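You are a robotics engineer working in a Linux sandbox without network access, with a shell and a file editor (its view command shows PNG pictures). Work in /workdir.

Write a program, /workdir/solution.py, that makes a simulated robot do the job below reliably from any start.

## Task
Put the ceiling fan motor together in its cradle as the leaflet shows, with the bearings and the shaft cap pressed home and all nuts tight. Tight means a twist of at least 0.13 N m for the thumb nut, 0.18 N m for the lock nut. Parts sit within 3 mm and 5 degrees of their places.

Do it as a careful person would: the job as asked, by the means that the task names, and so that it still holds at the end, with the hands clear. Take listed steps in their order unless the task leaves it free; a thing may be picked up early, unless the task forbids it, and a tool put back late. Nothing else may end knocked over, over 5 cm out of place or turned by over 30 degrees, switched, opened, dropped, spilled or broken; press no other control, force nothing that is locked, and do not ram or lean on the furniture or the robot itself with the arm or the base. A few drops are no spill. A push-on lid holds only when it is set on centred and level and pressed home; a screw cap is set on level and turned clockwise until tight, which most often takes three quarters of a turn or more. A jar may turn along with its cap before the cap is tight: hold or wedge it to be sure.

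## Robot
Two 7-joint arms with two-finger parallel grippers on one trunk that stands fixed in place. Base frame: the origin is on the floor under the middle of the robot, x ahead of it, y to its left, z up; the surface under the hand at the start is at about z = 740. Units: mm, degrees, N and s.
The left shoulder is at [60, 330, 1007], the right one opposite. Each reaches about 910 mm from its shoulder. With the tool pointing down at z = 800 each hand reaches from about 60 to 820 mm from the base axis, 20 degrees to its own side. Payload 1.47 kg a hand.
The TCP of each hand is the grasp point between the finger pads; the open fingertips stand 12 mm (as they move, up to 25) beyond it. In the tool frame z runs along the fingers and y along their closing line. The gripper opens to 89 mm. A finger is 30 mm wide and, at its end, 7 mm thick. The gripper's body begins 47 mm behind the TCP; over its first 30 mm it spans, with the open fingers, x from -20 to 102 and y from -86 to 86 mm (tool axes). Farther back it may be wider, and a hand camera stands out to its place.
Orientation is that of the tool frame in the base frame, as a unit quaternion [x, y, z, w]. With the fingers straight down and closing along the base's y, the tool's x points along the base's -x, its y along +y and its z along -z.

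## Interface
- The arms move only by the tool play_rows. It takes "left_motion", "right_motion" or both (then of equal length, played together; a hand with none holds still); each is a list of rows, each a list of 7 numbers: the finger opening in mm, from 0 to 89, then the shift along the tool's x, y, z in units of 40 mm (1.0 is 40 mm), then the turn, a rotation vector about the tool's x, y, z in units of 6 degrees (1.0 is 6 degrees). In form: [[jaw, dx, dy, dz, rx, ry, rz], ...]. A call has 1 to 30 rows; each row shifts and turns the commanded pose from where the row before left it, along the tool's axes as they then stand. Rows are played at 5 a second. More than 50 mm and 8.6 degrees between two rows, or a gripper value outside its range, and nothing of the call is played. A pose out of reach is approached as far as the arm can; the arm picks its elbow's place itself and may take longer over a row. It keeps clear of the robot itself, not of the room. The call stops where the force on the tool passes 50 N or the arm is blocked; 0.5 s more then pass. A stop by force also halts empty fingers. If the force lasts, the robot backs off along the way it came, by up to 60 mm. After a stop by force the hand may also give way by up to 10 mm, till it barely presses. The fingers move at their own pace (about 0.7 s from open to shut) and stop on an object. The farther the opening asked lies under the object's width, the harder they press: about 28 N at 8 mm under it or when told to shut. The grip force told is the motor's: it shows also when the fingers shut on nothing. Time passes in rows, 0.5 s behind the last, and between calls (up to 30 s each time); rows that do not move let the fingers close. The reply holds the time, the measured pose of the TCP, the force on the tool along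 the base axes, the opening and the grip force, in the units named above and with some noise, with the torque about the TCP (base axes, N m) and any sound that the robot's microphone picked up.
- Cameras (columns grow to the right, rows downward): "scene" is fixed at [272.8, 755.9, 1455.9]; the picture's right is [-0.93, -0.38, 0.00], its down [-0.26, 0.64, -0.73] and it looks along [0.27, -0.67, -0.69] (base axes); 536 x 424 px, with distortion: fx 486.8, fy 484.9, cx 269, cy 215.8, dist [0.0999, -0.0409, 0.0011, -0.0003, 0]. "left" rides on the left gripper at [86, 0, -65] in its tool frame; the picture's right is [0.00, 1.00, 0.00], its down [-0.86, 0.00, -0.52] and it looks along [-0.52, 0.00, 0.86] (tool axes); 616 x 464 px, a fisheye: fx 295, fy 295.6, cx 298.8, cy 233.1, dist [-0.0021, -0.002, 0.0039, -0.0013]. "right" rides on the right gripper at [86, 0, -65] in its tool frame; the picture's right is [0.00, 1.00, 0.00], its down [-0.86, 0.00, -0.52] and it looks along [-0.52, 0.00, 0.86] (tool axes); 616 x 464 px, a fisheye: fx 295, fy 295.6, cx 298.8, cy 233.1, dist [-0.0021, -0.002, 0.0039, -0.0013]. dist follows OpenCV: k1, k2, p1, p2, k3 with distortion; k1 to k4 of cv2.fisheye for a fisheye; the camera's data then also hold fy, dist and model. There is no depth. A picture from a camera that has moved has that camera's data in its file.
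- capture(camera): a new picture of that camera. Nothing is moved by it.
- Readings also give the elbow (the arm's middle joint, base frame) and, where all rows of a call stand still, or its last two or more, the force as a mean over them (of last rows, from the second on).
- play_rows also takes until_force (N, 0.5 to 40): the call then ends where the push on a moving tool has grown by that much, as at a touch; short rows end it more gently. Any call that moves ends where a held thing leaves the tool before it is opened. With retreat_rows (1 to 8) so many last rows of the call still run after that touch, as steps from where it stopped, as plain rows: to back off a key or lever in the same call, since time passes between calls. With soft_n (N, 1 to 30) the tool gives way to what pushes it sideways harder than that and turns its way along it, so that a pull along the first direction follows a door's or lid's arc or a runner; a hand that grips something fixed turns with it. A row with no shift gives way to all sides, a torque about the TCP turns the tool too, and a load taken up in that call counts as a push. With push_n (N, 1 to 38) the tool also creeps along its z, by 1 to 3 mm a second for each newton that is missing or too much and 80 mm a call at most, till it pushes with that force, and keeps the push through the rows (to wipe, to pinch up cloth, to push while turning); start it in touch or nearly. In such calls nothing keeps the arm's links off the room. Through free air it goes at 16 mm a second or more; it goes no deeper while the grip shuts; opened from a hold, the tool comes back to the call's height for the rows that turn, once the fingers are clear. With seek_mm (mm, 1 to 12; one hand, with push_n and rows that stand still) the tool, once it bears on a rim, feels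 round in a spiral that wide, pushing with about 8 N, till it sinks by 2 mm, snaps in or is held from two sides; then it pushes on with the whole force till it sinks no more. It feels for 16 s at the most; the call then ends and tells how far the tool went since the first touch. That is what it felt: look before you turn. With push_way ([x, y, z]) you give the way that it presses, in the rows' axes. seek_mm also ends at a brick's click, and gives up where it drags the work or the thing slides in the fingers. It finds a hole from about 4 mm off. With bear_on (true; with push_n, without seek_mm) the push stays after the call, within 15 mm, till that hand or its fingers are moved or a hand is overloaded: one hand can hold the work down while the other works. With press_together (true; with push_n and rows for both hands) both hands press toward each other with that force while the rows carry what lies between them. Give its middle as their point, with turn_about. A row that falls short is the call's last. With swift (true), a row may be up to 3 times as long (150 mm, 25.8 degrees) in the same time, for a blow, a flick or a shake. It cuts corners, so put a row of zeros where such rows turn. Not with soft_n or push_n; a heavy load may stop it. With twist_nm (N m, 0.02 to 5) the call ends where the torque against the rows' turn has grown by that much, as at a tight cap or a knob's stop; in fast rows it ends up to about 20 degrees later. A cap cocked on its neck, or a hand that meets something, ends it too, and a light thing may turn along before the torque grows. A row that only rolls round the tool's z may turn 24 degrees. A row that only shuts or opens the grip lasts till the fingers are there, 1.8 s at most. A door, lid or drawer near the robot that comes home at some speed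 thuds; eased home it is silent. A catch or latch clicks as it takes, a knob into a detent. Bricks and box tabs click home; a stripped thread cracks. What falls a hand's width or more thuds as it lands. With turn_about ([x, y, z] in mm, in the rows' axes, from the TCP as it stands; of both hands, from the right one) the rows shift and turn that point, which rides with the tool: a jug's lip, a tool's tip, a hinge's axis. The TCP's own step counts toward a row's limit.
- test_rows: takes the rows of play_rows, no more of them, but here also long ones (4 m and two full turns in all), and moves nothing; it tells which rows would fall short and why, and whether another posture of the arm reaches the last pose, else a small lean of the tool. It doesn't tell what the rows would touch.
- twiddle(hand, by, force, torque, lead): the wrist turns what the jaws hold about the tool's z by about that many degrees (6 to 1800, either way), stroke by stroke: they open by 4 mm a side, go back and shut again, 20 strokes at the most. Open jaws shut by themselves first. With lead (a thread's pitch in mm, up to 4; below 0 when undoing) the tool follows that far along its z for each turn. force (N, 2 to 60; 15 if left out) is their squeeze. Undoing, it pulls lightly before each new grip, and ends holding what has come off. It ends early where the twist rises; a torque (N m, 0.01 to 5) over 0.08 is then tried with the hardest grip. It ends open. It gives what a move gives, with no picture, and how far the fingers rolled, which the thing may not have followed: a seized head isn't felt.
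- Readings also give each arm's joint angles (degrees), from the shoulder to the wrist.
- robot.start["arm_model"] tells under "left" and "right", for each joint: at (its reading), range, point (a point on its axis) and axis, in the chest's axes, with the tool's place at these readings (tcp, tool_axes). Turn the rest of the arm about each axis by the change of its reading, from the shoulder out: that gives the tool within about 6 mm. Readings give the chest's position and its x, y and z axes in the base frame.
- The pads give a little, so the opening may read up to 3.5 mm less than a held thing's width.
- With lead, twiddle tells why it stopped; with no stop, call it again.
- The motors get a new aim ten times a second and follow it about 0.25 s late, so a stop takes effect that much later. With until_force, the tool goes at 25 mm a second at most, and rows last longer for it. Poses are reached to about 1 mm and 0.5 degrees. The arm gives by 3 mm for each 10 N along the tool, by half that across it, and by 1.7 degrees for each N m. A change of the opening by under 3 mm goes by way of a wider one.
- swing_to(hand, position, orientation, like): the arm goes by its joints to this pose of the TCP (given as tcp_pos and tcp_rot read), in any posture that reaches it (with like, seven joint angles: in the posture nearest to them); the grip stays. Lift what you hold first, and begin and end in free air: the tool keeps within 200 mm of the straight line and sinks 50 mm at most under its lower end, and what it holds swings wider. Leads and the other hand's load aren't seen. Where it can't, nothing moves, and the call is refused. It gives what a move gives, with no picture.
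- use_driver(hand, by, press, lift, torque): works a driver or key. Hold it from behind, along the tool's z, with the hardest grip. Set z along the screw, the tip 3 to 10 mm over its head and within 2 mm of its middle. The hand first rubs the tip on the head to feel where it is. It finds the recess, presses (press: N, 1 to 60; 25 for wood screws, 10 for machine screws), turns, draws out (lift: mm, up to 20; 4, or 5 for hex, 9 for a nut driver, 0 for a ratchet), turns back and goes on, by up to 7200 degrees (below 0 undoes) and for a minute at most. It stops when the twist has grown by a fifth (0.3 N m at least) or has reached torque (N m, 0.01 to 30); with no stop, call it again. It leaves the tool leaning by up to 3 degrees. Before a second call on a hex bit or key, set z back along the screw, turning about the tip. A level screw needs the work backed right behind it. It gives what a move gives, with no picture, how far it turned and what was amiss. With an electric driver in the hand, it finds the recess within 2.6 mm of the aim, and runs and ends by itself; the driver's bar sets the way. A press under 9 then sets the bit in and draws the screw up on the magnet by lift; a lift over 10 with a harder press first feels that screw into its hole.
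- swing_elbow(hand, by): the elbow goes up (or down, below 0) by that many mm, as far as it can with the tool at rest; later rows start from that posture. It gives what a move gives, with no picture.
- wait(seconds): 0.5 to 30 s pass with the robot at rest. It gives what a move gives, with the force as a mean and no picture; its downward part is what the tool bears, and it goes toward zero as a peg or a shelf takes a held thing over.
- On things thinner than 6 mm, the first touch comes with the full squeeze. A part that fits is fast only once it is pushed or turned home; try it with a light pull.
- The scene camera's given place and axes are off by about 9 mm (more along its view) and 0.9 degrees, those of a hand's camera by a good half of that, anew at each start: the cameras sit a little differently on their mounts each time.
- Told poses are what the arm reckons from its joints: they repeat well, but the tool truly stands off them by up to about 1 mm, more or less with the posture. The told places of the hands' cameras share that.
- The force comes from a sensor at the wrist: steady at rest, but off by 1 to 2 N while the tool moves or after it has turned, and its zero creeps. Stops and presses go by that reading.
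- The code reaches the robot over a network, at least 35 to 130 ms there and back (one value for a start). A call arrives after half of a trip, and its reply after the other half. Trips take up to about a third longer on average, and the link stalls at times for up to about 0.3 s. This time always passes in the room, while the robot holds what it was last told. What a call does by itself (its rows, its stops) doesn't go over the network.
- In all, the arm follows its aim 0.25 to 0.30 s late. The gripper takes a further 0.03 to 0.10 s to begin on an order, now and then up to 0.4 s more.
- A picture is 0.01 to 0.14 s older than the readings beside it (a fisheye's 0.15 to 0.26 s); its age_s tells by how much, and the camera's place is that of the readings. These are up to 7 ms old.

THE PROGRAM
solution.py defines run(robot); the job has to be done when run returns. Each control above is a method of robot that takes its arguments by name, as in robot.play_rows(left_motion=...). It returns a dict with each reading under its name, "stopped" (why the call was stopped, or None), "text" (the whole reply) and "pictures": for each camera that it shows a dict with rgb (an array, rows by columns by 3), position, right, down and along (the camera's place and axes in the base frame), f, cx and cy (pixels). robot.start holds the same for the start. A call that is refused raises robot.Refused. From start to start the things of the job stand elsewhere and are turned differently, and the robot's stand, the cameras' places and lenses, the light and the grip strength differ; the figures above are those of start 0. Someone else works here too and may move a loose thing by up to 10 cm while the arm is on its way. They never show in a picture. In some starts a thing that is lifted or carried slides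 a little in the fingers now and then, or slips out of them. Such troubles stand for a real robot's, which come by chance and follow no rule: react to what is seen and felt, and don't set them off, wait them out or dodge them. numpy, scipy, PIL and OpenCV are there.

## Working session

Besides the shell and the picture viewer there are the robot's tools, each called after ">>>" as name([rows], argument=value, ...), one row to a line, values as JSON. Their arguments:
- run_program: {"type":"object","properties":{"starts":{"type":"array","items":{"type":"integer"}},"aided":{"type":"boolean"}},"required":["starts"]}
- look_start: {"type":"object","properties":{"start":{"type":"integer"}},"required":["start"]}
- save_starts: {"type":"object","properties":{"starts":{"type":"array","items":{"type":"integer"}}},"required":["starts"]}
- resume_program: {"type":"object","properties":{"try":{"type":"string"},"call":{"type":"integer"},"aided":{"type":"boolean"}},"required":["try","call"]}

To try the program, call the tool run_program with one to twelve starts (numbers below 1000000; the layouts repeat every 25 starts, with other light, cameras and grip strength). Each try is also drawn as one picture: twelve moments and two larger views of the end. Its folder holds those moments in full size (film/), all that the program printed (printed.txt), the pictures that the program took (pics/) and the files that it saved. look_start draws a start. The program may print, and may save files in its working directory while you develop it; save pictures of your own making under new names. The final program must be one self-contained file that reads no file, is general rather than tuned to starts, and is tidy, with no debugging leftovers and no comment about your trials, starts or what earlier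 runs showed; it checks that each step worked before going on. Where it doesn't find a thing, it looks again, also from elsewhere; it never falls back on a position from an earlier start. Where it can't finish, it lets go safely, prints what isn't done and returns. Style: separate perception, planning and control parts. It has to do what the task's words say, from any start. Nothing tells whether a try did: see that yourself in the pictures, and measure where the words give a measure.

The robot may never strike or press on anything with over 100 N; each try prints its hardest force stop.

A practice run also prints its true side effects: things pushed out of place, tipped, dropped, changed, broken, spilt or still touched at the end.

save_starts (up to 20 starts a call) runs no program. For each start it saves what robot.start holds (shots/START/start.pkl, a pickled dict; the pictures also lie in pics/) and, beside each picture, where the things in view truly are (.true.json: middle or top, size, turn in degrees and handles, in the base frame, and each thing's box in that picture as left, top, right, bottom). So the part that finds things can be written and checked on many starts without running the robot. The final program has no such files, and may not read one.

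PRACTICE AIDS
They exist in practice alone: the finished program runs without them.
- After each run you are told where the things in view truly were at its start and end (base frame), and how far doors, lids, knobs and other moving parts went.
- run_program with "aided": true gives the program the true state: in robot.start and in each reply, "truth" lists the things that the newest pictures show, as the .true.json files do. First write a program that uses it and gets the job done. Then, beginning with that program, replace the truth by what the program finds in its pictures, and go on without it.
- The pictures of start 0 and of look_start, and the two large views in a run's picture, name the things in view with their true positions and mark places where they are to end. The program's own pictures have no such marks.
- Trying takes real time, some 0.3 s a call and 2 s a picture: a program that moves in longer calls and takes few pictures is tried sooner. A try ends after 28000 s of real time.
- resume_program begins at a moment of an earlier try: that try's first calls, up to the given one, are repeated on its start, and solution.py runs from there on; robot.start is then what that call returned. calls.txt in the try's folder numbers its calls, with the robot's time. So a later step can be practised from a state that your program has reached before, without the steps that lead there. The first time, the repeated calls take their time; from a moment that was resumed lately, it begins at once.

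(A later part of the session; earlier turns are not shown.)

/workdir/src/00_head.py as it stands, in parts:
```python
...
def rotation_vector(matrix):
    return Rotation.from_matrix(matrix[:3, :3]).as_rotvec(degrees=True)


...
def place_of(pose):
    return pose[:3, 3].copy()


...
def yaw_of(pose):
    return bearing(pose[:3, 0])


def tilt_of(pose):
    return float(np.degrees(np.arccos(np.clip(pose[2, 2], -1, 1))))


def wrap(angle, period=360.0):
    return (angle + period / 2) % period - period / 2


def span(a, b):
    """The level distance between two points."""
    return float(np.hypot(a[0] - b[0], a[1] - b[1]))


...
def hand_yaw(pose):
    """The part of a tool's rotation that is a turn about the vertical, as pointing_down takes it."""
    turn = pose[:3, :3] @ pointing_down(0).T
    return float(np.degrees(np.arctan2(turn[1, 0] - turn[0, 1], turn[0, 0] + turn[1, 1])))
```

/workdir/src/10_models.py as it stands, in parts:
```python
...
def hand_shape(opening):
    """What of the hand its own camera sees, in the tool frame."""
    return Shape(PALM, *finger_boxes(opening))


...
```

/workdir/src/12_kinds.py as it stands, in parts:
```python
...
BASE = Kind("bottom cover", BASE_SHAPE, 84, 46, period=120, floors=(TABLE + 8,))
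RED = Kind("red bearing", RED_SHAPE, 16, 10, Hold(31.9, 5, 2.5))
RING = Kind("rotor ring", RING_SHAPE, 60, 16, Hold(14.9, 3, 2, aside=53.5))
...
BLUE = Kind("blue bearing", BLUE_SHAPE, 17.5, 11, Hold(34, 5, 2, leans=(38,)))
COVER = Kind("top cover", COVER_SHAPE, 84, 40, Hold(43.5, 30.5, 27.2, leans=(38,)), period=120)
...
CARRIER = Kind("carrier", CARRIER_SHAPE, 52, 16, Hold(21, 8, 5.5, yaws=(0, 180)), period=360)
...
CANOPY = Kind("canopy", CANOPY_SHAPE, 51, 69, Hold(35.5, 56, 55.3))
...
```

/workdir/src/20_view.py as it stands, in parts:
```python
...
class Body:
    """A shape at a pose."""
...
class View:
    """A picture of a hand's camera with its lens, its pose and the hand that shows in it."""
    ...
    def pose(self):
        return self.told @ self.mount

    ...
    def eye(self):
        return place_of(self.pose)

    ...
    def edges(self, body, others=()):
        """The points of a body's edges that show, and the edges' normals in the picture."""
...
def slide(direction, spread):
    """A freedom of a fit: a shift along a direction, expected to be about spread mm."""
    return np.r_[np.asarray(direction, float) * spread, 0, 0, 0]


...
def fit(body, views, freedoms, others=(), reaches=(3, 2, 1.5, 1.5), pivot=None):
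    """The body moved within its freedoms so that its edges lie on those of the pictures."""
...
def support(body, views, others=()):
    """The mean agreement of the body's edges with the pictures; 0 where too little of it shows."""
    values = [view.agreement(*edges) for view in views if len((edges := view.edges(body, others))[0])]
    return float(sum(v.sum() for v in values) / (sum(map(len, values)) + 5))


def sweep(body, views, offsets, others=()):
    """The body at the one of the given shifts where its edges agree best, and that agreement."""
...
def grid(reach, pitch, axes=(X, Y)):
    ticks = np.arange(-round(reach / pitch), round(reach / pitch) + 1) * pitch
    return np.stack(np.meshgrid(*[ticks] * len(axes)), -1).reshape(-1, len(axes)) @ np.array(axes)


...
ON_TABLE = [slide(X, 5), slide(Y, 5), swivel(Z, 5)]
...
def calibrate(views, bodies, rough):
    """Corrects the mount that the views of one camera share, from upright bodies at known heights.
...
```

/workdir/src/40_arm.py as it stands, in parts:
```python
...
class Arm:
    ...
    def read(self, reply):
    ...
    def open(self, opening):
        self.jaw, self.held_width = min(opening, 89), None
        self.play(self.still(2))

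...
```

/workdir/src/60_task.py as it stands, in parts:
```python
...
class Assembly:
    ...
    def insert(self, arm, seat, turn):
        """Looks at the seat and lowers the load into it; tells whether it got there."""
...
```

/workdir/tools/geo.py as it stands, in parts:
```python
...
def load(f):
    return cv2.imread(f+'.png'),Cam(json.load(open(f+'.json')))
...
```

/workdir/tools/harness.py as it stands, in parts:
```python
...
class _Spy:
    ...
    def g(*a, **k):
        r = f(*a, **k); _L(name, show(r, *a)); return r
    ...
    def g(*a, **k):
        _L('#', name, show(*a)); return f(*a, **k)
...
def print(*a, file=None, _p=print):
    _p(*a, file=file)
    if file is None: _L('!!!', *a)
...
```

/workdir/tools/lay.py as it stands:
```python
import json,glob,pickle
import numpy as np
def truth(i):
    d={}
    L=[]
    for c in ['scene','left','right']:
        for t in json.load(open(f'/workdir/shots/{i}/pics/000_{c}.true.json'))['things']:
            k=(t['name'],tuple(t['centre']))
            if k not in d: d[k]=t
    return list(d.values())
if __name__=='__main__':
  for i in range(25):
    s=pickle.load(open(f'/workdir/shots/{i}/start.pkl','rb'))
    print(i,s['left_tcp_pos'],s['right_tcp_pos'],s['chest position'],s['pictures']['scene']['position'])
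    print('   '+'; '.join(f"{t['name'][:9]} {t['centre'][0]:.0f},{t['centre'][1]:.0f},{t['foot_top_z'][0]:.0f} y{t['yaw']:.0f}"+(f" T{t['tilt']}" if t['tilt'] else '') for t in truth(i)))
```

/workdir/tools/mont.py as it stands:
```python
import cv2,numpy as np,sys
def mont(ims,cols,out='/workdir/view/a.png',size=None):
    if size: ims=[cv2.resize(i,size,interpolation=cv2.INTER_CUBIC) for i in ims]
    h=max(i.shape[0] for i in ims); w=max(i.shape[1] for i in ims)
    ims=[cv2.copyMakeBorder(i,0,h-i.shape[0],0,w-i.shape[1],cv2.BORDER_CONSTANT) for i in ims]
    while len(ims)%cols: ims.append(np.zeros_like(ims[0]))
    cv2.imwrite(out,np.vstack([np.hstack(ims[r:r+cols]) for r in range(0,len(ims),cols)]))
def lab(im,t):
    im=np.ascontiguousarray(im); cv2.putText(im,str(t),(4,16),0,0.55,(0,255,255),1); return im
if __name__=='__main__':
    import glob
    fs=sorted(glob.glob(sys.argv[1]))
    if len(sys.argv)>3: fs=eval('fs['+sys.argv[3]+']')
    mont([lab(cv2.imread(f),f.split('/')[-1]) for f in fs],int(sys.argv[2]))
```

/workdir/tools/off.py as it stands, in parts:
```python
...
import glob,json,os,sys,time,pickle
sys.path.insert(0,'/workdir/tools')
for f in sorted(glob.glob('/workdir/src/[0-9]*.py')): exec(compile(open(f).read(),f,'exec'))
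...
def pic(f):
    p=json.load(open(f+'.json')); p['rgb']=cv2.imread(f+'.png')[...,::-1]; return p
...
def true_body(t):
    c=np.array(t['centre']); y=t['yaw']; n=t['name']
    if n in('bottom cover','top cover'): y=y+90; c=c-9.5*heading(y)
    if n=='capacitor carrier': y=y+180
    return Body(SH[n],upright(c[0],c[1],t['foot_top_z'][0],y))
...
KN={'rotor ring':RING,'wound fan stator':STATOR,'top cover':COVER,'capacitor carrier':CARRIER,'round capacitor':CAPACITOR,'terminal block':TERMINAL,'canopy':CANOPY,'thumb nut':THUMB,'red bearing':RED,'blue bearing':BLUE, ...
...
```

```bash
cd /workdir; tail -14 runs/024_start13/log.txt | cut -c1-300; grep -n "STEP 0" runs/024_start1/log.txt; sed -n '/STEP 0/,/slipped/p' runs/024_start1/log.txt | cut -c1-230 | head -150
```

```text
  28   39.0 find_parts bottom cover 582,72 m0.54
  28   39.0 find_parts bottom cover 595,70 m0.40
  29   44.5   . l follow 14  542.1 89.6 940.0 y153.6 l31 o88.8 F [ 0.3  0.8 -0.4] 
  32   49.0   . l follow 13  586.5 82.6 939.7 y63.7 l20 o88.8 F [ 0.3  0.7 -0.4] 
  35   53.4   . l follow 13  625.6 51.0 939.6 y153.8 l0 o88.8 F [ 0.5  0.7 -1. ] 
  38   57.9   . l follow 13  577.0 62.3 940.0 y-116.6 l20 o88.8 F [-0.1  0.5 -0.5] 
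  41   63.0   . l follow 17  326.3 449.2 1029.1 y-179.4 l31 o88.8 F [ 0.1  0.4 -0.4] 
  42   69.1   . r follow 17  550.3 46.2 941.5 y-142.5 l31 o88.8 F [ 0.1  0.1 -0.5] 
  45   73.4   . r follow 13  577.3 77.7 939.5 y127.2 l20 o88.8 F [ 0.2  0.  -0.2] 
  48   77.8   . r follow 13  620.7 97.6 939.6 y-148.5 l2 o88.8 F [ 0.3 -0.1 -0.5] right hand out of reach, approached as far as the arm can: row 12 (row 12: the arm is stretched; short by 5.0 mm and 6.0 degrees)
  48   77.8 !!! Stopped, as the right arm fell short by 4 mm: out of reach. Not done: red bearing, rotor ring, stator, blue bearing, top cover, thumb nut, thumb nut, thumb nut, carrier, lock nut, terminal block, capacitor, canopy, shaft cap.
  48   77.8 # withdraw 
  49   81.5   . r swing_to   329.7 -449.7 1029.7 y-179.9 l31 o88.8 F [ 0.3  0.  -0.1] 
  49   81.5 === END cpu 6 08:29:47
27:  54   87.3 === STEP 0 red bearing cpu 29 mem 615 08:30:22
  54   87.3 === STEP 0 red bearing cpu 29 mem 615 08:30:22
  54   87.3 # pick red bearing left lean 0
  55  112.2   . l open 2  327.8 449.3 1028.4 y-179.4 l31 o48.5 F [-1.4  1.5  3.9] 
  56  115.7   . l follow 14  591.3 201.1 847.4 y119.6 l0 o48.5 F [-0.8  1.6  3.1] 
  57  116.6   . l follow 2  591.3 201.7 829.8 y120.2 l0 o48.5 F [-1.   1.3  3.3] 
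  59  117.7 recognise red bearing [59] was (591.1 201.8 740.0 y0.0 t0.0) now (589.2 203.7 740.0 y-0.0 t0.0) m0.72 TRUE(590.0 201.0 740..750 y-108 t0)
  60  119.2   . l follow 4  588.4 204.2 794.4 y120.1 l0 o48.5 F [-1.2  1.5  3.3] 
  61  120.1   . l settle 2  589.7 203.7 794.6 y120.1 l0 o48.5 F [-1.1  1.5  3.3] 
  62  121.1   . l settle 2  589.6 203.6 794.7 y120.1 l0 o48.5 F [-1.1  1.4  3.2] 
  63  122.0   . l settle 2  589.6 203.6 794.6 y119.6 l0 o48.5 F [-1.   1.4  3. ] 
  64  123.0   . l settle 2  588.3 204.0 794.5 y120.1 l0 o48.5 F [-0.9  1.4  3.1] 
  65  124.8   . l touch 6 {'until_force': 5} 589.2 203.9 773.1 y120.1 l0 o48.5 F [-0.2 -0.1  0.2] 
  67  125.8 sharpen red bearing [59, 67] was (589.2 203.7 740.0 y-0.0 t0.0) now (589.2 203.4 740.5 y-0.0 t0.0) s0.65 TRUE(590.0 201.0 740..750 y-108 t0)
  68  126.9   . l settle 2  589.4 203.3 770.3 y120.1 l0 o48.5 F [-0.1  0.1  0. ] 
  69  128.3   . l open 2  589.3 203.3 770.2 y120.1 l0 o31.2 F [-0.1  0.   0.1] 
  71  129.3 grip_seen red bearing [71] was (589.4 203.4 740.5 y0.0 t0.0) now (589.4 203.4 740.7 y0.0 t0.5) s0.54 TRUE(591.0 202.0 740..750 y-107 t0)
  72  130.8   . l follow 4  589.3 203.2 789.8 y120.1 l0 o31.2 F [ 0.   0.  -0.3] 
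  73  132.1   . l follow 3  590.0 203.5 813.5 y120.2 l0 o31.2 F [-0.2 -0.3 -0.6] 
  74  134.8   . l follow 11  581.0 19.2 807.5 y104.8 l0 o31.2 F [ 0.1  0.  -0.4] 
  75  135.8   . l follow 2  583.0 20.3 804.5 y104.8 l0 o31.2 F [-0.1 -0.1 -0.6] 
  76  136.8   . l follow 2  582.9 20.3 803.6 y105.3 l0 o31.2 F [ 0.3 -0.1 -0.6] 
  79  138.9   . l follow 2  582.0 19.9 804.5 y104.8 l0 o31.2 F [ 0.  -0.1 -0.8] 
  82  141.0   . l follow 2  582.6 20.0 803.5 y105.3 l0 o31.2 F [-0.1  0.2 -0.6] 
  82  141.0 grip_seen red bearing [78, 81] was (582.1 19.9 774.9 y-15.3 t0.6) now (581.7 19.9 775.0 y-15.3 t1.1) s0.67 TRUE(583.0 18.0 774..784 y-123 t0)
  82  141.0 sharpen bottom cover [78, 81] was (582.7 20.1 748.0 y-0.1 t0.0) now (581.3 22.4 748.3 y-0.9 t0.0) s0.46 TRUE(581.5 20.0 748..794 y0 t0)
  82  141.0 # lower (581.3 22.4 767.3 y-15.9 t0.0) .. (581.3 22.4 748.3 y-15.9 t0.0) stop 757.6, tool-foot 29.5
  83  142.1   . l follow 2  581.5 22.7 804.2 y103.9 l1 o31.2 F [ 0.1 -0.2 -0.6] 
  84  143.0   . l touch 2 {'until_force': 4} 581.7 22.9 796.5 y104.5 l1 o31.2 F [0.  0.1 0. ] 
  85  144.1   . l settle 2  581.4 21.8 796.8 y103.9 l0 o31.2 F [-0.2  0.1 -0.5] 
  86  145.0   . l settle 2  580.7 22.9 796.5 y103.9 l0 o31.2 F [-0.1  0.1 -0.4] 
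  87  146.0   . l settle 2  582.4 22.6 797.2 y104.5 l0 o31.2 F [ 0.  -0.2 -0.2] 
  88  147.1   . l settle 2  581.4 22.7 796.8 y104.1 l1 o31.2 F [ 0.1  0.1 -0.4] 
  89  149.7   . l touch 10 {'until_force': 4} 581.4 22.1 783.5 y104.1 l1 o31.2 F [-0.3  0.   1.4] stopped in row 10 (left hand): the force on the tool changed by as much as was asked
  90  151.8   . l press 8 {'push_n': 10.0} 581.5 21.6 782.7 y104.1 l1 o31.2 F [-2.2  1.6  9.9] 
  91  152.6   . l ease_off 1  581.4 21.7 782.7 y104.1 l1 o31.2 F [-0.1 -0.4  5.1] 
  92  153.4   . l ease_off 1  581.4 21.7 782.7 y104.1 l1 o31.2 F [ 0.5 -1.   3.6] 
  93  154.1   . l ease_off 1  581.2 22.3 782.7 y104.1 l1 o31.2 F [ 0.2 -1.1  2.5] 
  94  154.9   . l ease_off 1  581.1 22.5 782.7 y104.1 l1 o31.2 F [-0.3  0.1  1. ] 
  95  156.1   . l open 2  581.0 22.5 782.7 y104.1 l1 o41.2 F [-0.2  0.   0.1] 
  96  157.2   . l follow 3  581.3 22.6 800.9 y104.2 l1 o41.2 F [-0.1 -0.3 -0.2] 
  97  158.2   . l follow 2  581.1 22.6 800.8 y104.2 l1 o41.2 F [-0.1 -0.1 -0.1] 
 100  160.4   . l follow 2  581.1 22.6 800.8 y104.2 l1 o41.2 F [-0.1 -0.2  0. ] 
 103  162.5   . l follow 2  581.1 22.6 800.8 y104.2 l1 o41.2 F [0.  0.  0.1] 
 103  162.5 inspect red bearing [99, 102] want (581.3 22.4 752.0 y-15.9 t0.0) seen (581.4 21.0 754.3 y-15.9 t1.3) m0.64 TRUE(582.0 21.0 752..762 y-122 t0)
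 103  162.5 # press_home 
 104  163.9   . l open 2  581.5 22.8 801.1 y104.1 l1 o10.1 F [0.  0.  0.1] 
 105  164.9   . l follow 2  581.6 22.5 826.8 y104.2 l1 o10.1 F [-0.2  0.2 -0.2] 
 106  165.9   . l settle 2  581.6 21.2 820.2 y104.2 l0 o10.1 F [ 0.1 -0.1 -0.1] 
 107  166.9   . l settle 2  581.4 21.1 821.3 y104.2 l0 o10.1 F [ 0.  -0.1 -0.1] 
 108  167.8   . l settle 2  581.4 21.1 821.3 y103.7 l0 o10.1 F [ 0.  -0.2  0. ] 
 109  168.8   . l settle 2  581.3 20.9 820.3 y104.2 l0 o10.1 F [-0.1  0.   0.1] 
 110  170.8   . l touch 7 {'until_force': 5} 581.7 20.7 795.5 y104.2 l0 o10.1 F [ 0.1 -0.1  0.2] 
 111  171.7   . l settle 2  581.8 20.5 796.8 y103.6 l0 o10.1 F [ 0.  -0.2  0. ] 
 112  172.7   . l settle 2  581.3 21.1 795.7 y104.2 l0 o10.1 F [ 0.1 -0.1 -0.2] 
 113  173.6   . l settle 2  581.2 21.2 795.7 y104.1 l0 o10.1 F [0.1 0.  0. ] 
 114  174.6   . l settle 2  581.1 21.4 796.7 y104.2 l0 o10.1 F [ 0.  -0.1 -0.1] 
 115  176.8   . l touch 7 {'until_force': 4} 581.6 20.1 786.3 y104.1 l0 o10.1 F [-0.3 -0.2  0.7] heard: snap / stopped in row 7 (left hand): the force on the tool changed by as much as was asked
 116  179.0   . l press 8 {'push_n': 18.0} 582.6 19.8 786.1 y104.2 l0 o10.1 F [-3.3  4.4 17.4] 
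 117  179.7   . l ease_off 1  582.3 19.8 786.2 y104.2 l0 o10.1 F [-1.1  1.9  9.4] 
 118  180.5   . l ease_off 1  582.4 19.8 786.2 y104.2 l0 o10.1 F [-1.2  0.6  6.2] 
 119  181.3   . l ease_off 1  582.1 19.7 786.3 y104.1 l0 o10.1 F [-0.4 -0.5  3.4] 
 120  182.0   . l ease_off 1  581.7 19.7 786.2 y104.1 l0 o10.1 F [ 0.5 -1.3  2.2] 
 121  183.2   . l follow 3  581.3 20.7 801.4 y104.2 l0 o10.1 F [-0.2  0.1 -0.1] 
 121  183.2 === STEP 1 rotor ring cpu 31 mem 615 08:32:50
 121  183.2 # pick rotor ring left lean 0
 122  185.2   . l open 2  581.3 20.7 801.3 y104.2 l0 o31.2 F [-0.1  0.   0. ] 
 123  186.5   . l follow 3  581.1 20.5 838.6 y104.2 l0 o31.2 F [-0.2  0.2  0. ] 
 124  189.6   . l follow 13  718.7 336.2 845.6 y119.9 l0 o31.2 F [-0.3  0.2  0.4] 
 125  190.6   . l follow 2  716.0 337.2 827.9 y119.9 l0 o31.2 F [-0.3  0.3  0.3] 
 127  191.6 recognise rotor ring [127] was (762.9 364.0 740.0 y0.0 t0.0) now (759.0 363.8 740.0 y-0.0 t0.0) m0.65 TRUE(760.0 362.0 740..756 y-14 t0)
 128  193.3   . l follow 4  712.2 337.1 793.3 y119.9 l0 o31.2 F [-0.3  0.1  0.4] 
 129  194.3   . l settle 2  713.4 337.5 793.5 y119.9 l0 o31.2 F [-0.4  0.3  0.4] 
 130  195.2   . l settle 2  712.0 336.4 792.9 y119.9 l0 o31.2 F [-0.5  0.1  0.3] 
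 131  196.2   . l settle 2  712.7 337.1 792.8 y120.4 l0 o31.2 F [-0.3  0.3  0.1] 
 132  197.2   . l settle 2  712.8 337.1 792.9 y119.9 l0 o31.2 F [-0.4  0.3  0.3] 
 133  198.9   . l touch 6 {'until_force': 5} 713.2 337.3 771.4 y119.9 l0 o31.2 F [-0.1  0.   0.1] 
 135  199.9 sharpen rotor ring [127, 135] was (759.0 363.8 740.0 y-0.0 t0.0) now (759.0 363.8 740.2 y0.0 t0.0) s0.62 TRUE(760.0 362.0 740..756 y-14 t0)
 136  201.1   . l settle 2  712.5 336.4 768.8 y120.1 l0 o31.2 F [-0.1 -0.1 -0.1] 
 137  202.0   . l settle 2  712.5 336.7 768.8 y120.1 l0 o31.2 F [-0.1 -0.1 -0.1] 
 138  203.0   . l settle 2  713.2 338.1 767.7 y120.1 l1 o31.2 F [-0.1 -0.2  0.1] 
 139  203.9   . l settle 2  712.4 337.0 768.8 y119.6 l0 o31.2 F [-0.1 -0.2  0. ] 
 140  205.3   . l open 2  712.5 337.0 768.8 y119.7 l0 o14.8 F [0.1 0.  0.2] 
 142  206.3 grip_seen rotor ring [142] was (758.5 363.9 740.2 y0.0 t0.0) now (758.4 364.1 740.4 y0.0 t0.5) s0.55 TRUE(758.0 363.0 740..756 y-13 t0)
 143  207.9   . l follow 4  712.7 336.1 787.8 y119.6 l0 o14.8 F [ 0.2 -0.1 -4. ] 
 144  213.0   . l follow 22  528.9 22.1 836.4 y89.2 l0 o15.2 F [ 0.1 -0.3 -4.8] 
 145  214.4   . l follow 4  498.7 59.2 836.3 y88.9 l0 o15.2 F [ 0.2 -0.2 -4.6] 
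 148  217.5   . l follow 7  583.9 56.3 836.1 y88.9 l0 o15.2 F [ 0.1 -0.1 -4.7] 
 151  220.2   . l follow 5  527.8 23.9 836.3 y88.9 l0 o15.2 F [ 0.3  0.  -4.4] 
 151  220.2 grip_seen rotor ring [147, 150] was (637.1 56.0 807.7 y-30.9 t0.5) now (637.0 56.6 804.8 y-30.9 t1.2) s0.42 TRUE(636.0 55.0 804..824 y-44 t1)
 151  220.2 sharpen bottom cover [147, 150] was (581.3 22.4 748.0 y-0.9 t0.0) now (581.1 21.2 748.5 y-1.0 t0.0) s0.57 TRUE(582.5 20.0 748..794 y0 t0)
 151  220.2 # lower (581.1 21.2 785.5 y-31.0 t0.0) .. (581.1 21.2 766.5 y-31.0 t0.0) stop 777.0, tool-foot 31.6
 152  221.2   . l follow 2  527.6 21.1 836.3 y88.4 l1 o15.2 F [ 0.2  0.1 -4.9] 
 153  222.6   . l touch 4 {'until_force': 4} 528.3 21.6 816.6 y89.0 l1 o15.2 F [ 0.1  0.  -4.1] 
 154  223.6   . l settle 2  527.8 21.8 817.9 y88.5 l0 o15.2 F [ 0.1 -0.2 -4.1] 
 155  224.5   . l settle 2  527.6 21.8 817.5 y88.5 l1 o15.2 F [ 0.1 -0.1 -4.1] 
 156  225.5   . l settle 2  528.5 21.3 816.5 y89.0 l1 o15.2 F [-0.1  0.1 -3.9] 
 157  227.2   . l settle 2  528.2 21.5 817.4 y88.5 l0 o15.2 F [ 0.  -0.1 -4. ] 
 158  229.7   . l touch 10 {'until_force': 4} 528.2 21.7 804.4 y88.4 l0 o15.2 F [ 0.4 -0.4 -4.1] stopped in row 10 (left hand): the force on the tool changed by as much as was asked
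 159  231.9   . l press 8 {'push_n': 5.0} 528.5 21.5 801.9 y88.5 l0 o15.2 F [ 0.9 -0.5  0.1] 
 160  234.7   . l open 2  527.7 21.8 801.1 y88.9 l1 o23.6 F [ 0.1  0.7 -0.3] 
 161  235.8   . l follow 3  527.4 21.4 824.6 y88.7 l1 o23.6 F [0.1 0.1 0.2] 
 162  237.1   . l follow 3  497.9 57.6 824.9 y88.7 l1 o23.6 F [ 0.   0.2 -0.1] 
 165  239.6   . l follow 4  557.7 20.3 824.0 y88.7 l1 o23.6 F [0.1 0.  0.2] 
 168  241.7   . l follow 2  528.3 21.7 825.0 y88.7 l0 o23.6 F [0.  0.  0.1] 
 168  241.7 inspect rotor ring [164, 167] want (581.1 21.2 770.0 y-31.0 t0.0) seen (580.3 21.7 769.1 y-31.0 t0.9) m0.57 TRUE(581.0 20.0 770..786 y-44 t0)
 168  241.7 === STEP 2 stator cpu 33 mem 615 08:34:36
 168  241.7 # pick stator left lean 15
 169  243.1   . l open 2  528.5 21.6 824.9 y88.7 l1 o23.6 F [0.  0.1 0.1] 
 170  244.4   . l follow 3  527.7 21.6 862.6 y88.7 l1 o23.6 F [0.2 0.2 0.1] 
 171  247.2   . l follow 11  713.9 147.4 957.7 y165.0 l15 o23.6 F [-0.3  0.5  1.3] 
 173  248.3 recognise stator [173] was (713.3 148.0 750.0 y0.0 t0.0) now (711.1 149.3 750.0 y0.0 t0.0) m0.31 TRUE(713.0 148.0 750..900 y-93 t0)
 174  249.8   . l follow 4  711.4 149.3 922.3 y165.0 l15 o23.6 F [-0.1  0.2  1.7] 
 175  250.7   . l settle 2  711.1 148.8 923.4 y164.9 l15 o23.6 F [-0.3  0.3  1.4] 
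 176  251.7   . l settle 2  712.4 149.3 922.3 y165.0 l15 o23.6 F [-0.2  0.4  1.5] 
 177  252.7   . l settle 2  710.9 149.8 923.3 y165.0 l15 o23.6 F [-0.4  0.5  1.2] 
 178  253.6   . l settle 2  711.6 148.9 922.8 y164.9 l15 o23.6 F [-0.5  0.3  1.6] 
 179  255.4   . l touch 6 {'until_force': 5} 711.0 149.0 900.9 y165.0 l15 o23.6 F [ 0.1  0.1 -0.1] 
 181  256.4 sharpen stator [173, 181] was (711.1 149.3 750.0 y0.0 t0.0) now (710.9 149.1 749.8 y0.0 t0.0) s0.37 TRUE(713.0 148.0 750..900 y-93 t0)
 182  257.5   . l settle 2  711.1 149.3 897.7 y165.0 l15 o23.6 F [ 0.1 -0.1  0. ] 
 183  258.5   . l settle 2  711.6 148.6 897.7 y165.0 l15 o23.6 F [ 0.1 -0.1  0. ] 
 184  259.4   . l settle 2  711.3 149.1 897.7 y164.9 l15 o23.6 F [-0.1  0.  -0.2] 
 185  260.6   . l open 2  711.0 148.3 898.2 y164.9 l15 o8.0 F [-0.3 -1.9  0.5] 
 187  261.7 grip_seen stator [187] was (710.8 150.0 749.8 y0.0 t0.0) now (711.1 149.9 752.1 y0.0 t0.2) s0.40 TRUE(713.0 149.0 750..901 y-93 t0)
 188  263.2   . l follow 4  711.4 148.9 916.8 y164.9 l15 o8.0 F [ 0.1  0.1 -6.9] 
 189  266.0   . l follow 11  580.6 19.6 936.9 y148.9 l15 o8.0 F [-0.2  0.1 -6.7] 
 190  267.6   . l follow 5  505.1 30.2 936.3 y148.9 l15 o8.0 F [ 0.1  0.  -6.6] 
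 193  271.3   . l follow 10  624.1 93.8 936.7 y149.3 l16 o8.0 F [ 0.1  0.2 -6.7] 
 196  274.2   . l follow 6  580.6 19.8 937.0 y149.0 l16 o8.0 F [ 0.1  0.1 -6.6] 
 196  274.2 grip_seen stator [192, 195] was (624.9 94.3 790.4 y-15.7 t0.4) now (623.5 94.3 788.6 y-15.7 t0.3) s0.47 TRUE(625.0 92.0 788..940 y-109 t1)
 196  274.2 sharpen bottom cover [192, 195] was (581.1 21.2 748.0 y-1.0 t0.0) now (579.3 22.2 747.8 y-1.6 t0.0) s0.44 TRUE(580.5 20.0 748..794 y0 t0)
 196  274.2 # lower (579.3 22.2 780.8 y-16.6 t0.0) .. (579.3 22.2 749.8 y-16.6 t0.0) stop 756.8, tool-foot 150.1
 197  275.3   . l follow 2  579.0 21.2 936.9 y148.4 l16 o8.0 F [ 0.   0.  -6.8] 
 198  276.2   . l touch 2 {'until_force': 4} 579.5 22.0 930.4 y148.4 l16 o8.0 F [ 0.2 -0.1 -6.3] 
 199  277.2   . l settle 2  578.9 21.2 931.6 y148.4 l16 o8.0 F [ 0.   0.  -6.6] 
 200  278.1   . l settle 2  579.3 21.1 931.3 y148.4 l16 o8.0 F [-0.1  0.1 -6.5] 
 201  279.1   . l settle 2  579.5 21.5 930.7 y148.6 l16 o8.0 F [ 0.1 -0.2 -6.8] 
 202  280.1   . l settle 2  579.6 21.5 930.8 y148.6 l16 o8.0 F [ 0.  -0.1 -6.5] 
 203  283.8   . l touch 16 {'until_force': 4} 579.0 20.8 901.7 y148.2 l16 o8.0 F [ 0.   0.3 -5.2] 
 204  286.0   . l press 8 {'push_n': 5.0} 579.2 20.9 901.7 y148.2 l16 o8.0 F [ 0.2 -0.2 -2.5] 
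 205  288.0   . l open 2  579.3 21.0 901.8 y148.2 l16 o16.3 F [ 0.  -0.1 -0.1] 
 206  289.5   . l follow 5  578.9 21.0 946.5 y148.2 l16 o16.3 F [ 0.2  0.  -0.1] 
 207  290.6   . l follow 2  563.0 -3.8 946.8 y148.2 l16 o16.3 F [ 0.  -0.1 -0.1] 
 210  292.9   . l follow 3  594.7 46.2 946.6 y148.2 l16 o16.3 F [-0.2  0.1  0. ] 
 213  295.0   . l follow 2  578.6 21.2 946.1 y148.2 l16 o16.3 F [-0.2 -0.1 -0.1] 
 213  295.0 inspect stator [209, 212] want (579.3 22.2 754.0 y-16.6 t0.0) seen (582.0 21.4 761.2 y-16.6 t1.0) m0.45 TRUE(581.0 20.0 754..904 y-111 t0)
 213  295.0 !!! stator: it does not lie in its seat
 213  295.0 # withdraw 
 214  296.2   . l follow 2  579.2 20.9 954.2 y148.2 l16 o16.3 F [ 0.1  0.1 -0.1] 
 215  300.3   . l follow 18  329.1 449.4 1030.3 y179.9 l31 o16.3 F [0.2 0.3 0.1] 
 215  300.3 # pick stator left lean 0
```

```bash
cd /workdir; sed -n '/does not lie/,/slipped/p' runs/024_start1/log.txt | grep -v settle | cut -c1-230 | tail -22; grep -A8 "slipped" runs/024_start1/log.txt | cut -c1-200| tail -8; grep find_parts runs/024_start1/log.txt | cut -c1-700 | sed -n 3,5p
cat >> tools/off.py <<'E'
def looks(run):
    d=glob.glob(f'/workdir/runs/{run}*')[0]; return d,{l['n']:l for l in pickle.load(open(d+'/looks.pkl','rb'))}
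def lview(run,n,mount=None):
    d,L=looks(run); l=L[n]; f=f"{d}/pics/{n:03d}_{l['side']}"
    v=View(pic(f),l['mount'] if mount is None else mount,Body(hand_shape(l['opening']),l['pose'])); v.f=f; v.truth=l['truth']; v.n=n; return v
def tb(v,kind,near=None):
    c=[t for t in v.truth if KN.get(t['name']) is kind]
    if near is not None: c.sort(key=lambda t:span(t['centre'],near))
    return true_body(c[0]) if c else None
def P(p): return '(%.1f %.1f %.1f y%.1f t%.1f)' % (*p[:3, 3], yaw_of(p), tilt_of(p))
E
cat > /tmp/t12.py <<'E'
import sys; sys.path.insert(0,'/workdir/tools')
from off import *
run='024_start1'; d,L=looks(run); print([(n,l['side'][0]) for n,l in L.items()][:32])
m=L[59]['mount']; print(place_of(m),rotation_vector(m))
V=[lview(run,n) for n,l in L.items() if l['side']=='left' and n<140]
for v in V:
    s='%d l%.0f y%.0f z%.0f: '%(v.n,180-tilt_of(v.hand.pose),hand_yaw(v.hand.pose),v.hand.pose[2,3])
    for k in (BASE,RED,RING,COVER):
        b=tb(v,k)
        if b is None or len(v.edges(b)[0])<30 or np.linalg.norm(v.eye-place_of(b.pose))>450: continue
        f=fit(sweep(b,[v],grid(4,.5))[0],[v],ON_TABLE); g=fit(f,[v],ON_TABLE+[slide(Z,5)]); s+='%s %s %.2f dz %.1f; '%(k.name[:5],(place_of(f.pose)-place_of(b.pose))[:2],support(f,[v]),g.pose[2,3]-b.pose[2,3])
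    print(s)
E
python3 /tmp/t12.py
```

```text
 244  335.4 grip_seen stator [240, 243] was (616.7 105.6 788.3 y-16.6 t0.1) now (616.2 106.3 782.0 y-16.6 t0.5) s0.38 TRUE(617.0 105.0 776..929 y-121 t1)
 244  335.4 sharpen bottom cover [240, 243] was (579.3 22.2 748.0 y-1.6 t0.0) now (580.4 22.0 747.9 y-1.2 t0.0) s0.57 TRUE(582.5 20.2 748..794 y-1 t0)
 244  335.4 # lower (580.4 22.0 780.9 y-16.2 t0.0) .. (580.4 22.0 749.9 y-16.2 t0.0) stop 756.9, tool-foot 153.3
 245  336.4   . l follow 2  579.8 21.4 940.5 y133.8 l0 o10.4 F [1.7 0.3 2.9] 
 246  337.6   . l touch 2 {'until_force': 4} 578.4 20.8 938.7 y133.6 l0 o7.6 F [-0.1 -0.3 -7.1] stopped in row 2 (left hand): the force on the tool changed by as much as was asked
 251  344.1   . l touch 16 {'until_force': 4} 579.7 22.7 918.2 y133.7 l1 o8.0 F [ 0.1 -0.3 -4.7] stopped in row 11 (left hand): the force on the tool changed by as much as was asked
 252  361.3   . l press 8 {'push_n': 7.0, 'seek_mm': 3} 577.9 22.6 918.0 y132.8 l1 o8.0 F [ 0.9 -0.5  0.4] the left tool went since the first touch: [-2.1, 0.4, 0.0]
 253  362.7   . l follow 3  577.3 22.9 938.6 y133.6 l0 o8.0 F [ 0.2  0.  -6.7] 
 254  363.7   . l follow 2  579.7 21.8 941.3 y134.1 l1 o8.0 F [ 0.2 -0.1 -6.7] 
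 255  365.9   . l follow 4  534.9 27.3 942.1 y133.6 l0 o8.0 F [ 0.4  0.  -4.2] 
 258  369.2   . l follow 8  616.1 106.1 941.9 y133.9 l1 o8.7 F [ 0.  -1.5 -2.1] 
 261  372.1   . l follow 6  580.4 22.3 941.6 y133.8 l1 o8.0 F [ 1.7 -0.9 -0.1] 
 261  372.1 grip_seen stator [257, 260] was (615.5 105.3 788.5 y-16.1 t0.5) now (616.4 104.2 782.3 y-16.1 t0.5) s0.02 TRUE(609.0 82.0 762..944 y-133 t20)
 261  372.1 sharpen bottom cover [257, 260] was (580.4 22.0 748.0 y-1.2 t0.0) now (579.8 21.7 747.4 y-1.2 t0.0) s0.38 TRUE(582.5 20.0 748..794 y0 t0)
 261  372.1 # lower (579.8 21.7 780.4 y-16.2 t0.0) .. (579.8 21.7 749.4 y-16.2 t0.0) stop 756.4, tool-foot 159.5
 262  373.1   . l follow 2  579.1 22.5 941.9 y133.8 l0 o8.0 F [ 2.2 -1.1 -0.2] 
 263  373.9   . l touch 1 {'until_force': 4} 579.6 20.7 941.2 y133.7 l0 o8.0 F [ 1.7 -1.8  1.9] 
 268  379.1   . l touch 17 {'until_force': 4} 579.8 20.3 940.8 y133.7 l0 o8.0 F [ 0.9 -0.1 -2.9] stopped in row 4 (left hand): the force on the tool changed by as much as was asked
 269  396.0   . l press 8 {'push_n': 16.4, 'seek_mm': 3} 578.6 19.4 940.3 y136.8 l0 o8.0 F [ 1.2 -1.9  0.7] the left tool went since the first touch: [-1.3, -0.5, -0.5]
 270  397.8   . l follow 2  579.2 19.8 945.7 y137.8 l0 o8.0 F [ 0.  -0.1 -6.6] 
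 271  400.4   . l follow 8  469.4 12.6 952.5 y133.9 l0 o0.0 F [-0.1  0.2 -0.1] stopped in row 8 (left hand): the held thing left the tool
 271  400.4 !!! stator: the part slipped out of the fingers
 271  400.4 # withdraw 
 272  402.3   . l open 2  469.4 12.3 951.5 y133.9 l0 o8.0 F [ 0.1 -0.1 -0.1] 
 273  406.4   . l follow 17  329.8 449.9 1029.7 y179.8 l31 o8.0 F [ 0.  -0.1  0.7] 
 273  406.4 # search 
 274  408.1   . l follow 5  419.8 369.8 1030.6 y-180.0 l31 o88.7 F [-0.4 -0.5  0.6] 
 277  411.7   . l follow 9  690.5 371.5 1029.7 y-179.9 l31 o88.7 F [0.  0.1 0.4] 
 280  415.2   . l follow 9  690.2 119.7 1030.9 y-179.8 l31 o88.7 F [-0.1 -0.1  0.9] 
 283  418.8   . l follow 9  420.2 120.6 1029.8 y180.0 l31 o88.7 F [ 0.1 -0.1  0.7] 
  54   87.3 find_parts red bearing 589,202 m0.52; top cover 465,209 m0.43; carrier 587,-152 m0.42; blue bearing 693,-123 m0.40; canopy 646,-309 m0.39; rotor ring 766,360 m0.35
  54   87.3 find_parts red bearing 591,202 m0.58; canopy 644,-309 m0.54; blue bearing 694,-123 m0.46; top cover 467,210 m0.46; rotor ring 763,364 m0.45; carrier 588,-153 m0.44; shaft cap 710,-170 m0.42; stator 713,148 m0.39; lock nut 491,-257 m0.37; thumb nut 471,-69 m0.34; capacitor 600,142 m0.32; thumb nut 470,-337 m0.31; thumb nut 407,93 m0.31; terminal block 459,-124 m0.29
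 299  438.9 find_parts shaft cap 710,-170 m0.57; blue bearing 698,-124 m0.48; canopy 644,-309 m0.47; lock nut 491,-256 m0.46; carrier 593,-155 m0.41; top cover 467,211 m0.40; capacitor 599,154 m0.34; thumb nut 470,-337 m0.30; terminal block 459,-124 m0.25
[(5, 'l'), (8, 'l'), (11, 'l'), (14, 'l'), (18, 'r'), (21, 'r'), (24, 'r'), (27, 'r'), (31, 'l'), (34, 'l'), (37, 'l'), (40, 'l'), (44, 'r'), (47, 'r'), (50, 'r'), (53, 'r'), (59, 'l'), (67, 'l'), (71, 'l'), (78, 'l'), (81, 'l'), (99, 'l'), (102, 'l'), (127, 'l'), (135, 'l'), (142, 'l'), (147, 'l'), (150, 'l'), (164, 'l'), (167, 'l'), (173, 'l'), (181, 'l')]
[ 1.16  2.71 -0.4 ] [-0.11 -0.28  0.55]Traceback (most recent call last):
  File "/tmp/t12.py", line 5, in <module>
    V=[lview(run,n) for n,l in L.items() if l['side']=='left' and n<140]
       ~~~~~^^^^^^^
  File "/workdir/tools/off.py", line 43, in lview
    v=View(pic(f),l['mount'] if mount is None else mount,Body(hand_shape(l['opening']),l['pose'])); v.f=f; v.truth=l['truth']; v.n=n; return v
           ~~~^^^
  File "/workdir/tools/off.py", line 10, in pic
    p=json.load(open(f+'.json')); p['rgb']=cv2.imread(f+'.png')[...,::-1]; return p
                ~~~~^^^^^^^^^^^
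FileNotFoundError: [Errno 2] No such file or directory: '/workdir/runs/024_start1/pics/005_left.json'
```

```bash
cd /workdir; ls runs/024_start1/pics | grep png | head -24 | tr '\n' ' '; head -12 runs/024_start1/calls.txt | tr '\n' ';'; sed -n 1,26p runs/024_start1/log.txt | cut -c1-160
```

```text
000_left.png 000_right.png 000_scene.png 006_left.png 010_left.png 013_left.png 017_left.png 022_right.png 025_right.png 029_right.png 032_right.png 038_left.png 042_left.png 045_left.png 049_left.png 055_right.png 059_right.png 062_right.png 066_right.png 074_left.png 084_left.png 088_left.png 096_left.png 099_left.png 1 2.8 s swing_to;2 5.8 s swing_to;3 7.4 s play_rows;4 8.5 s wait;5 8.5 s capture;6 11.0 s play_rows;7 12.0 s wait;8 12.1 s capture;9 14.7 s play_rows;10 15.8 s wait;11 15.8 s capture;12 18.2 s play_rows;   1    2.8   . l swing_to   330.2 450.2 1030.0 y-179.5 l31 o88.7 F [-1.2  1.2  3.8] 
   2    5.8   . r swing_to   330.2 -450.0 1029.9 y180.0 l31 o88.7 F [-2.4  1.5  6.5] 
   3    7.4   . l follow 5  419.3 368.8 1029.9 y179.6 l31 o88.7 F [-1.4  1.3  4. ] 
   6   11.0   . l follow 9  690.0 369.5 1030.1 y179.6 l31 o88.7 F [-1.4  1.5  3.9] 
   9   14.7   . l follow 9  690.9 120.5 1031.1 y-179.9 l31 o88.7 F [-0.9  1.6  4.3] 
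  12   18.2   . l follow 9  419.7 119.0 1030.8 y180.0 l31 o88.7 F [-1.2  1.2  4. ] 
  15   22.2   . l follow 11  328.5 449.3 1029.7 y-179.5 l31 o88.7 F [-1.   1.5  4. ] 
  16   23.7   . r follow 5  420.2 -369.5 1030.2 y180.0 l31 o88.7 F [-2.8  1.   6.5] 
  19   27.3   . r follow 9  690.2 -369.5 1030.3 y180.0 l31 o88.7 F [-2.8  1.   6.4] 
  22   30.8   . r follow 9  690.0 -120.0 1030.4 y-180.0 l31 o88.7 F [-3.   1.1  6.6] 
  25   34.3   . r follow 9  419.5 -120.6 1028.9 y180.0 l31 o88.7 F [-2.2  1.4  6.6] 
  28   38.2   . r follow 11  329.2 -449.7 1029.6 y180.0 l31 o88.7 F [-2.2  1.2  6.6] 
  28   38.2 find_parts bottom cover 583,22 m0.46
  28   38.2 find_parts bottom cover 575,17 m0.42
  29   44.6   . l follow 15  550.9 40.6 941.0 y149.6 l31 o88.7 F [-1.5  1.4  4. ] 
  32   48.9   . l follow 13  586.6 30.1 939.3 y59.7 l20 o88.7 F [-0.9  0.9  2.4] 
  35   53.3   . l follow 13  627.0 -5.9 940.1 y149.5 l0 o88.7 F [-1.3  1.6  3.4] 
  38   57.6   . l follow 13  580.6 13.6 940.7 y-120.5 l20 o88.7 F [-0.8  1.5  3. ] 
  41   62.9   . l follow 18  327.9 449.6 1028.7 y-179.5 l31 o88.7 F [-0.9  1.5  3.6] 
  42   68.6   . r follow 16  548.7 -0.2 940.7 y-145.9 l31 o88.7 F [-2.9  0.6  6.2] 
  45   72.9   . r follow 13  574.4 29.8 940.3 y124.4 l20 o88.7 F [-2.3  1.8  5.6] 
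  48   77.2   . r follow 13  623.1 49.8 941.1 y-146.0 l0 o88.7 F [-2.7  1.6  6.5] 
  51   81.4   . r follow 13  586.7 15.6 940.5 y-55.9 l20 o88.7 F [-1.2 -0.4  3.7] 
  54   87.3   . r follow 20  329.7 -451.0 1029.3 y180.0 l31 o88.7 F [-2.3  1.   6.2] 
  54   87.3 find_parts red bearing 589,202 m0.52; top cover 465,209 m0.43; carrier 587,-152 m0.42; blue bearing 693,-123 m0.40; canopy 646,-309 m0.39; rotor rin
  54   87.3 find_parts red bearing 591,202 m0.58; canopy 644,-309 m0.54; blue bearing 694,-123 m0.46; top cover 467,210 m0.46; rotor ring 763,364 m0.45; carrier
```

```bash
cd /workdir; python3 - <<'E'
s=open('tools/off.py').read()
s=s.replace("""def looks(run):
    d=glob.glob(f'/workdir/runs/{run}*')[0]; return d,{l['n']:l for l in pickle.load(open(d+'/looks.pkl','rb'))}""","""@lru_cache(None)
def looks(run):
    d=[x for x in glob.glob(f'/workdir/runs/{run}*') if '_' not in run or x.endswith(run)][0]; L=pickle.load(open(d+'/looks.pkl','rb'))
    fs=sorted([f[:-4] for f in glob.glob(d+'/pics/*.png') if '/000_' not in f and 'scene' not in f],key=lambda f:int(f.split('/')[-1].split('_')[0]))
    for l,f in zip(L,fs[-len(L):] if len(fs)>len(L) else fs): l['f']=f
    return d,{l['n']:l for l in L}""").replace("""f=f"{d}/pics/{n:03d}_{l['side']}\"""","f=l['f']")
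open('tools/off.py','w').write(s)
E
python3 /tmp/t12.py | tail -17
```

```text
5 l31 y180 z1030: red b [-4.04 -0.41] 0.52 dz 0.2; top c [-4.12  1.64] 0.68 dz 1.3; 
8 l31 y180 z1031: rotor [-1.94  2.04] 0.89 dz 0.2; 
11 l31 y-180 z1031: red b [0.36 5.24] 0.69 dz 1.1; 
14 l31 y180 z1031: red b [0.57 1.27] 0.53 dz -0.4; top c [0.17 3.11] 0.47 dz 1.5; 
31 l31 y150 z941: botto [-1.45  1.88] 0.67 dz 0.6; top c [1.47 3.51] 0.54 dz -0.9; 
34 l20 y60 z939: botto [-0.66  2.33] 0.65 dz 0.7; red b [2.29 3.67] 0.70 dz 0.5; top c [1.41 5.36] 0.67 dz 2.6; 
37 l0 y149 z940: botto [-1.04  2.88] 0.62 dz 0.6; red b [1.18 5.06] 0.39 dz -0.2; top c [1.4  5.07] 0.63 dz 1.9; 
40 l20 y-121 z941: botto [-0.76  2.01] 0.66 dz 1.3; red b [1.83 4.14] 0.71 dz 1.1; top c [0.93 5.28] 0.58 dz 3.3; 
59 l0 y120 z830: botto [-4.13  1.13] 0.65 dz 0.3; red b [-0.82  2.7 ] 0.72 dz 0.6; rotor [1.45 0.33] 0.78 dz -0.6; top c [-1.23  3.72] 0.66 dz 1.0; 
67 l0 y120 z773: red b [-1.15  2.66] 0.55 dz 1.7; rotor [1.59 0.49] 0.65 dz 1.8; top c [-2.09  3.74] 0.65 dz 0.5; 
71 l0 y120 z770: red b [-1.83  1.82] 0.52 dz 1.4; rotor [ 1.89 -1.9 ] 0.63 dz 2.4; top c [-1.82  3.92] 0.65 dz 0.5; 
78 l0 y105 z804: botto [-0.26  2.37] 0.39 dz 1.4; red b [-1.91  2.13] 0.59 dz 1.6; top c [0.51 4.23] 0.44 dz 0.2; 
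81 l0 y105 z804: botto [-0.55  1.62] 0.38 dz 1.4; red b [-1.57  2.64] 0.60 dz 1.7; top c [0.83 3.94] 0.43 dz 0.3; 
99 l1 y104 z801: botto [-0.63  1.9 ] 0.44 dz 1.2; red b [-1.2   1.75] 0.57 dz 0.9; top c [0.88 3.87] 0.42 dz 0.3; 
102 l1 y104 z801: botto [-0.61  1.9 ] 0.44 dz 1.2; red b [-1.17  1.76] 0.57 dz 0.7; top c [0.8  3.94] 0.43 dz 0.3; 
127 l0 y120 z828: rotor [-1.1   1.88] 0.68 dz 0.7; top c [-4.96  5.61] 0.69 dz 1.9; 
135 l0 y120 z771: rotor [-0.98  1.88] 0.52 dz 0.1; top c [-5.29  5.73] 0.49 dz 0.3; 
```

```bash
cd /workdir; cat > /tmp/t13.py <<'E'
import sys; sys.path.insert(0,'/workdir/tools')
from off import *
run='024_start1'; d,L=looks(run)
for side in ('left','right'):
    m=np.eye(4)
    V=[lview(run,n,m) for n,l in L.items() if l['side']==side and n<56]
    T={}
    for v in V:
        for k in (BASE,RED,RING,COVER,BLUE,CARRIER,CANOPY):
            if tb(v,k): T[k]=tb(v,k)
    B=list(T.values())
    B=calibrate(V,B,True)
    for i in range(3): B=calibrate(V,B,False)
    print(side,place_of(m),rotation_vector(m),'was',place_of(L[V[0].n]['mount']),rotation_vector(L[V[0].n]['mount']))
    for (k,t),b in zip(T.items(),B): print('  ',k.name,place_of(t.pose)[:2],(place_of(b.pose)-place_of(t.pose))[:2],'%.1f'%wrap(yaw_of(b.pose)-yaw_of(t.pose)),'%.2f'%support(b,V))
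E
python3 /tmp/t13.py
```

```text
left [0.2  1.27 0.31] [-0.35 -0.1  -0.42] was [ 1.16  2.71 -0.4 ] [-0.11 -0.28  0.55]
   red bearing [590. 201.] [-1.25  3.38] 0.0 0.61
   rotor ring [760. 362.] [-2.29  2.52] -0.0 0.71
   top cover [466.01 209.55] [-1.46  2.48] -0.1 0.58
   blue bearing [ 698. -124.] [-1.61  3.14] -0.0 0.56
   carrier [ 592. -156.] [-0.57  4.15] -0.5 0.47
   canopy [ 643. -310.] [-0.55  3.36] -0.1 0.53
   bottom cover [581.5  20. ] [-0.78  2.24] 0.1 0.59
right [ 0.56 -5.56 -1.88] [ 0.   -0.15  0.4 ] was [ 0.61 -5.55 -1.89] [ 0.01 -0.16  0.4 ]
   red bearing [590. 201.] [1.14 0.8 ] -0.0 0.55
   rotor ring [760. 362.] [0.77 0.41] -0.1 0.82
   top cover [466.01 209.55] [1.36 0.35] -0.2 0.62
   blue bearing [ 698. -124.] [0.13 0.28] -0.0 0.63
   carrier [ 592. -156.] [0.86 0.78] -0.7 0.51
   canopy [ 643. -310.] [0.65 0.55] 0.2 0.64
   bottom cover [581.5  20. ] [1.21 0.14] -0.1 0.62
```

```bash
cd /workdir; awk '$1>=224 && $1<=252' runs/024_start1/log.txt | grep -v "settle" | cut -c1-200; python3 - <<'E'
import sys; sys.path.insert(0,'/workdir/tools')
from off import *
d,L=looks('024_start1')
ns=[n for n in L if 225<n<262]
for n in ns: print(n,[ (t['centre'],t['foot_top_z'],t['tilt']) for t in L[n]['truth'] if 'wound' in t['name']],place_of(L[n]['pose']))
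mont([lab(cv2.imread(L[n]['f']+'.png'),n) for n in ns[:6]],3,size=(520,392))
E
```

```text
 225  314.5   . l touch 6 {'until_force': 5} 582.1 20.5 911.0 y133.6 l0 o23.6 F [-0.2 -0.2  0.1] 
 227  315.6 sharpen stator [219, 227] was (581.8 20.3 761.2 y-16.6 t0.0) now (581.6 19.9 762.1 y-16.6 t0.0) s0.53 TRUE(581.0 20.0 754..904 y-111 t0)
 232  320.7   . l open 2  581.5 19.9 909.2 y133.5 l0 o8.0 F [ 0.1 -0.3  0.2] 
 234  321.7 grip_seen stator [234] was (581.9 19.9 762.1 y-16.6 t0.0) now (581.8 20.0 761.9 y-16.6 t0.1) s0.53 TRUE(581.0 20.0 753..904 y-111 t0)
 235  323.2   . l follow 4  581.4 19.4 929.0 y133.5 l0 o8.0 F [ 0.1  0.2 -6.5] 
 236  324.3   . l follow 2  581.4 19.8 934.6 y133.5 l0 o8.0 F [-0.1  0.1 -7.1] 
 237  325.2   . l follow 2  579.3 22.4 935.9 y133.5 l0 o8.0 F [ 0.1 -0.1 -6.7] 
 238  327.8   . l follow 6  491.0 35.6 935.6 y133.5 l0 o8.0 F [-0.9  0.1 -5.9] 
 241  332.5   . l follow 11  616.4 105.6 935.7 y133.5 l0 o8.0 F [ 0.2  0.1 -6.9] 
 244  335.4   . l follow 6  579.1 21.3 940.2 y133.3 l1 o10.4 F [1.  0.1 2.9] 
 244  335.4 grip_seen stator [240, 243] was (616.7 105.6 788.3 y-16.6 t0.1) now (616.2 106.3 782.0 y-16.6 t0.5) s0.38 TRUE(617.0 105.0 776..929 y-121 t1)
 244  335.4 sharpen bottom cover [240, 243] was (579.3 22.2 748.0 y-1.6 t0.0) now (580.4 22.0 747.9 y-1.2 t0.0) s0.57 TRUE(582.5 20.2 748..794 y-1 t0)
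 244  335.4 # lower (580.4 22.0 780.9 y-16.2 t0.0) .. (580.4 22.0 749.9 y-16.2 t0.0) stop 756.9, tool-foot 153.3
 245  336.4   . l follow 2  579.8 21.4 940.5 y133.8 l0 o10.4 F [1.7 0.3 2.9] 
 246  337.6   . l touch 2 {'until_force': 4} 578.4 20.8 938.7 y133.6 l0 o7.6 F [-0.1 -0.3 -7.1] stopped in row 2 (left hand): the force on the tool changed by as much as was asked
 251  344.1   . l touch 16 {'until_force': 4} 579.7 22.7 918.2 y133.7 l1 o8.0 F [ 0.1 -0.3 -4.7] stopped in row 11 (left hand): the force on the tool changed by as much as was asked
 252  361.3   . l press 8 {'push_n': 7.0, 'seek_mm': 3} 577.9 22.6 918.0 y132.8 l1 o8.0 F [ 0.9 -0.5  0.4] the left tool went since the first touch: [-2.1, 0.4, 0.0]
227 [([581.0, 20.0, 829.0], [754.0, 904.0], 0)] [582.1  20.5 911.3]
234 [([581.0, 20.0, 829.0], [753.0, 904.0], 0)] [581.5  20.  909.1]
240 [([488.0, 38.0, 853.0], [775.0, 931.0], 3)] [491.   35.6 935.6]
243 [([617.0, 105.0, 852.0], [776.0, 929.0], 1)] [616.4 105.6 935.5]
257 [([538.0, 25.0, 853.0], [776.0, 931.0], 3)] [535.   27.4 942. ]
260 [([609.0, 82.0, 853.0], [762.0, 944.0], 20)] [616.2 105.7 942. ]
```

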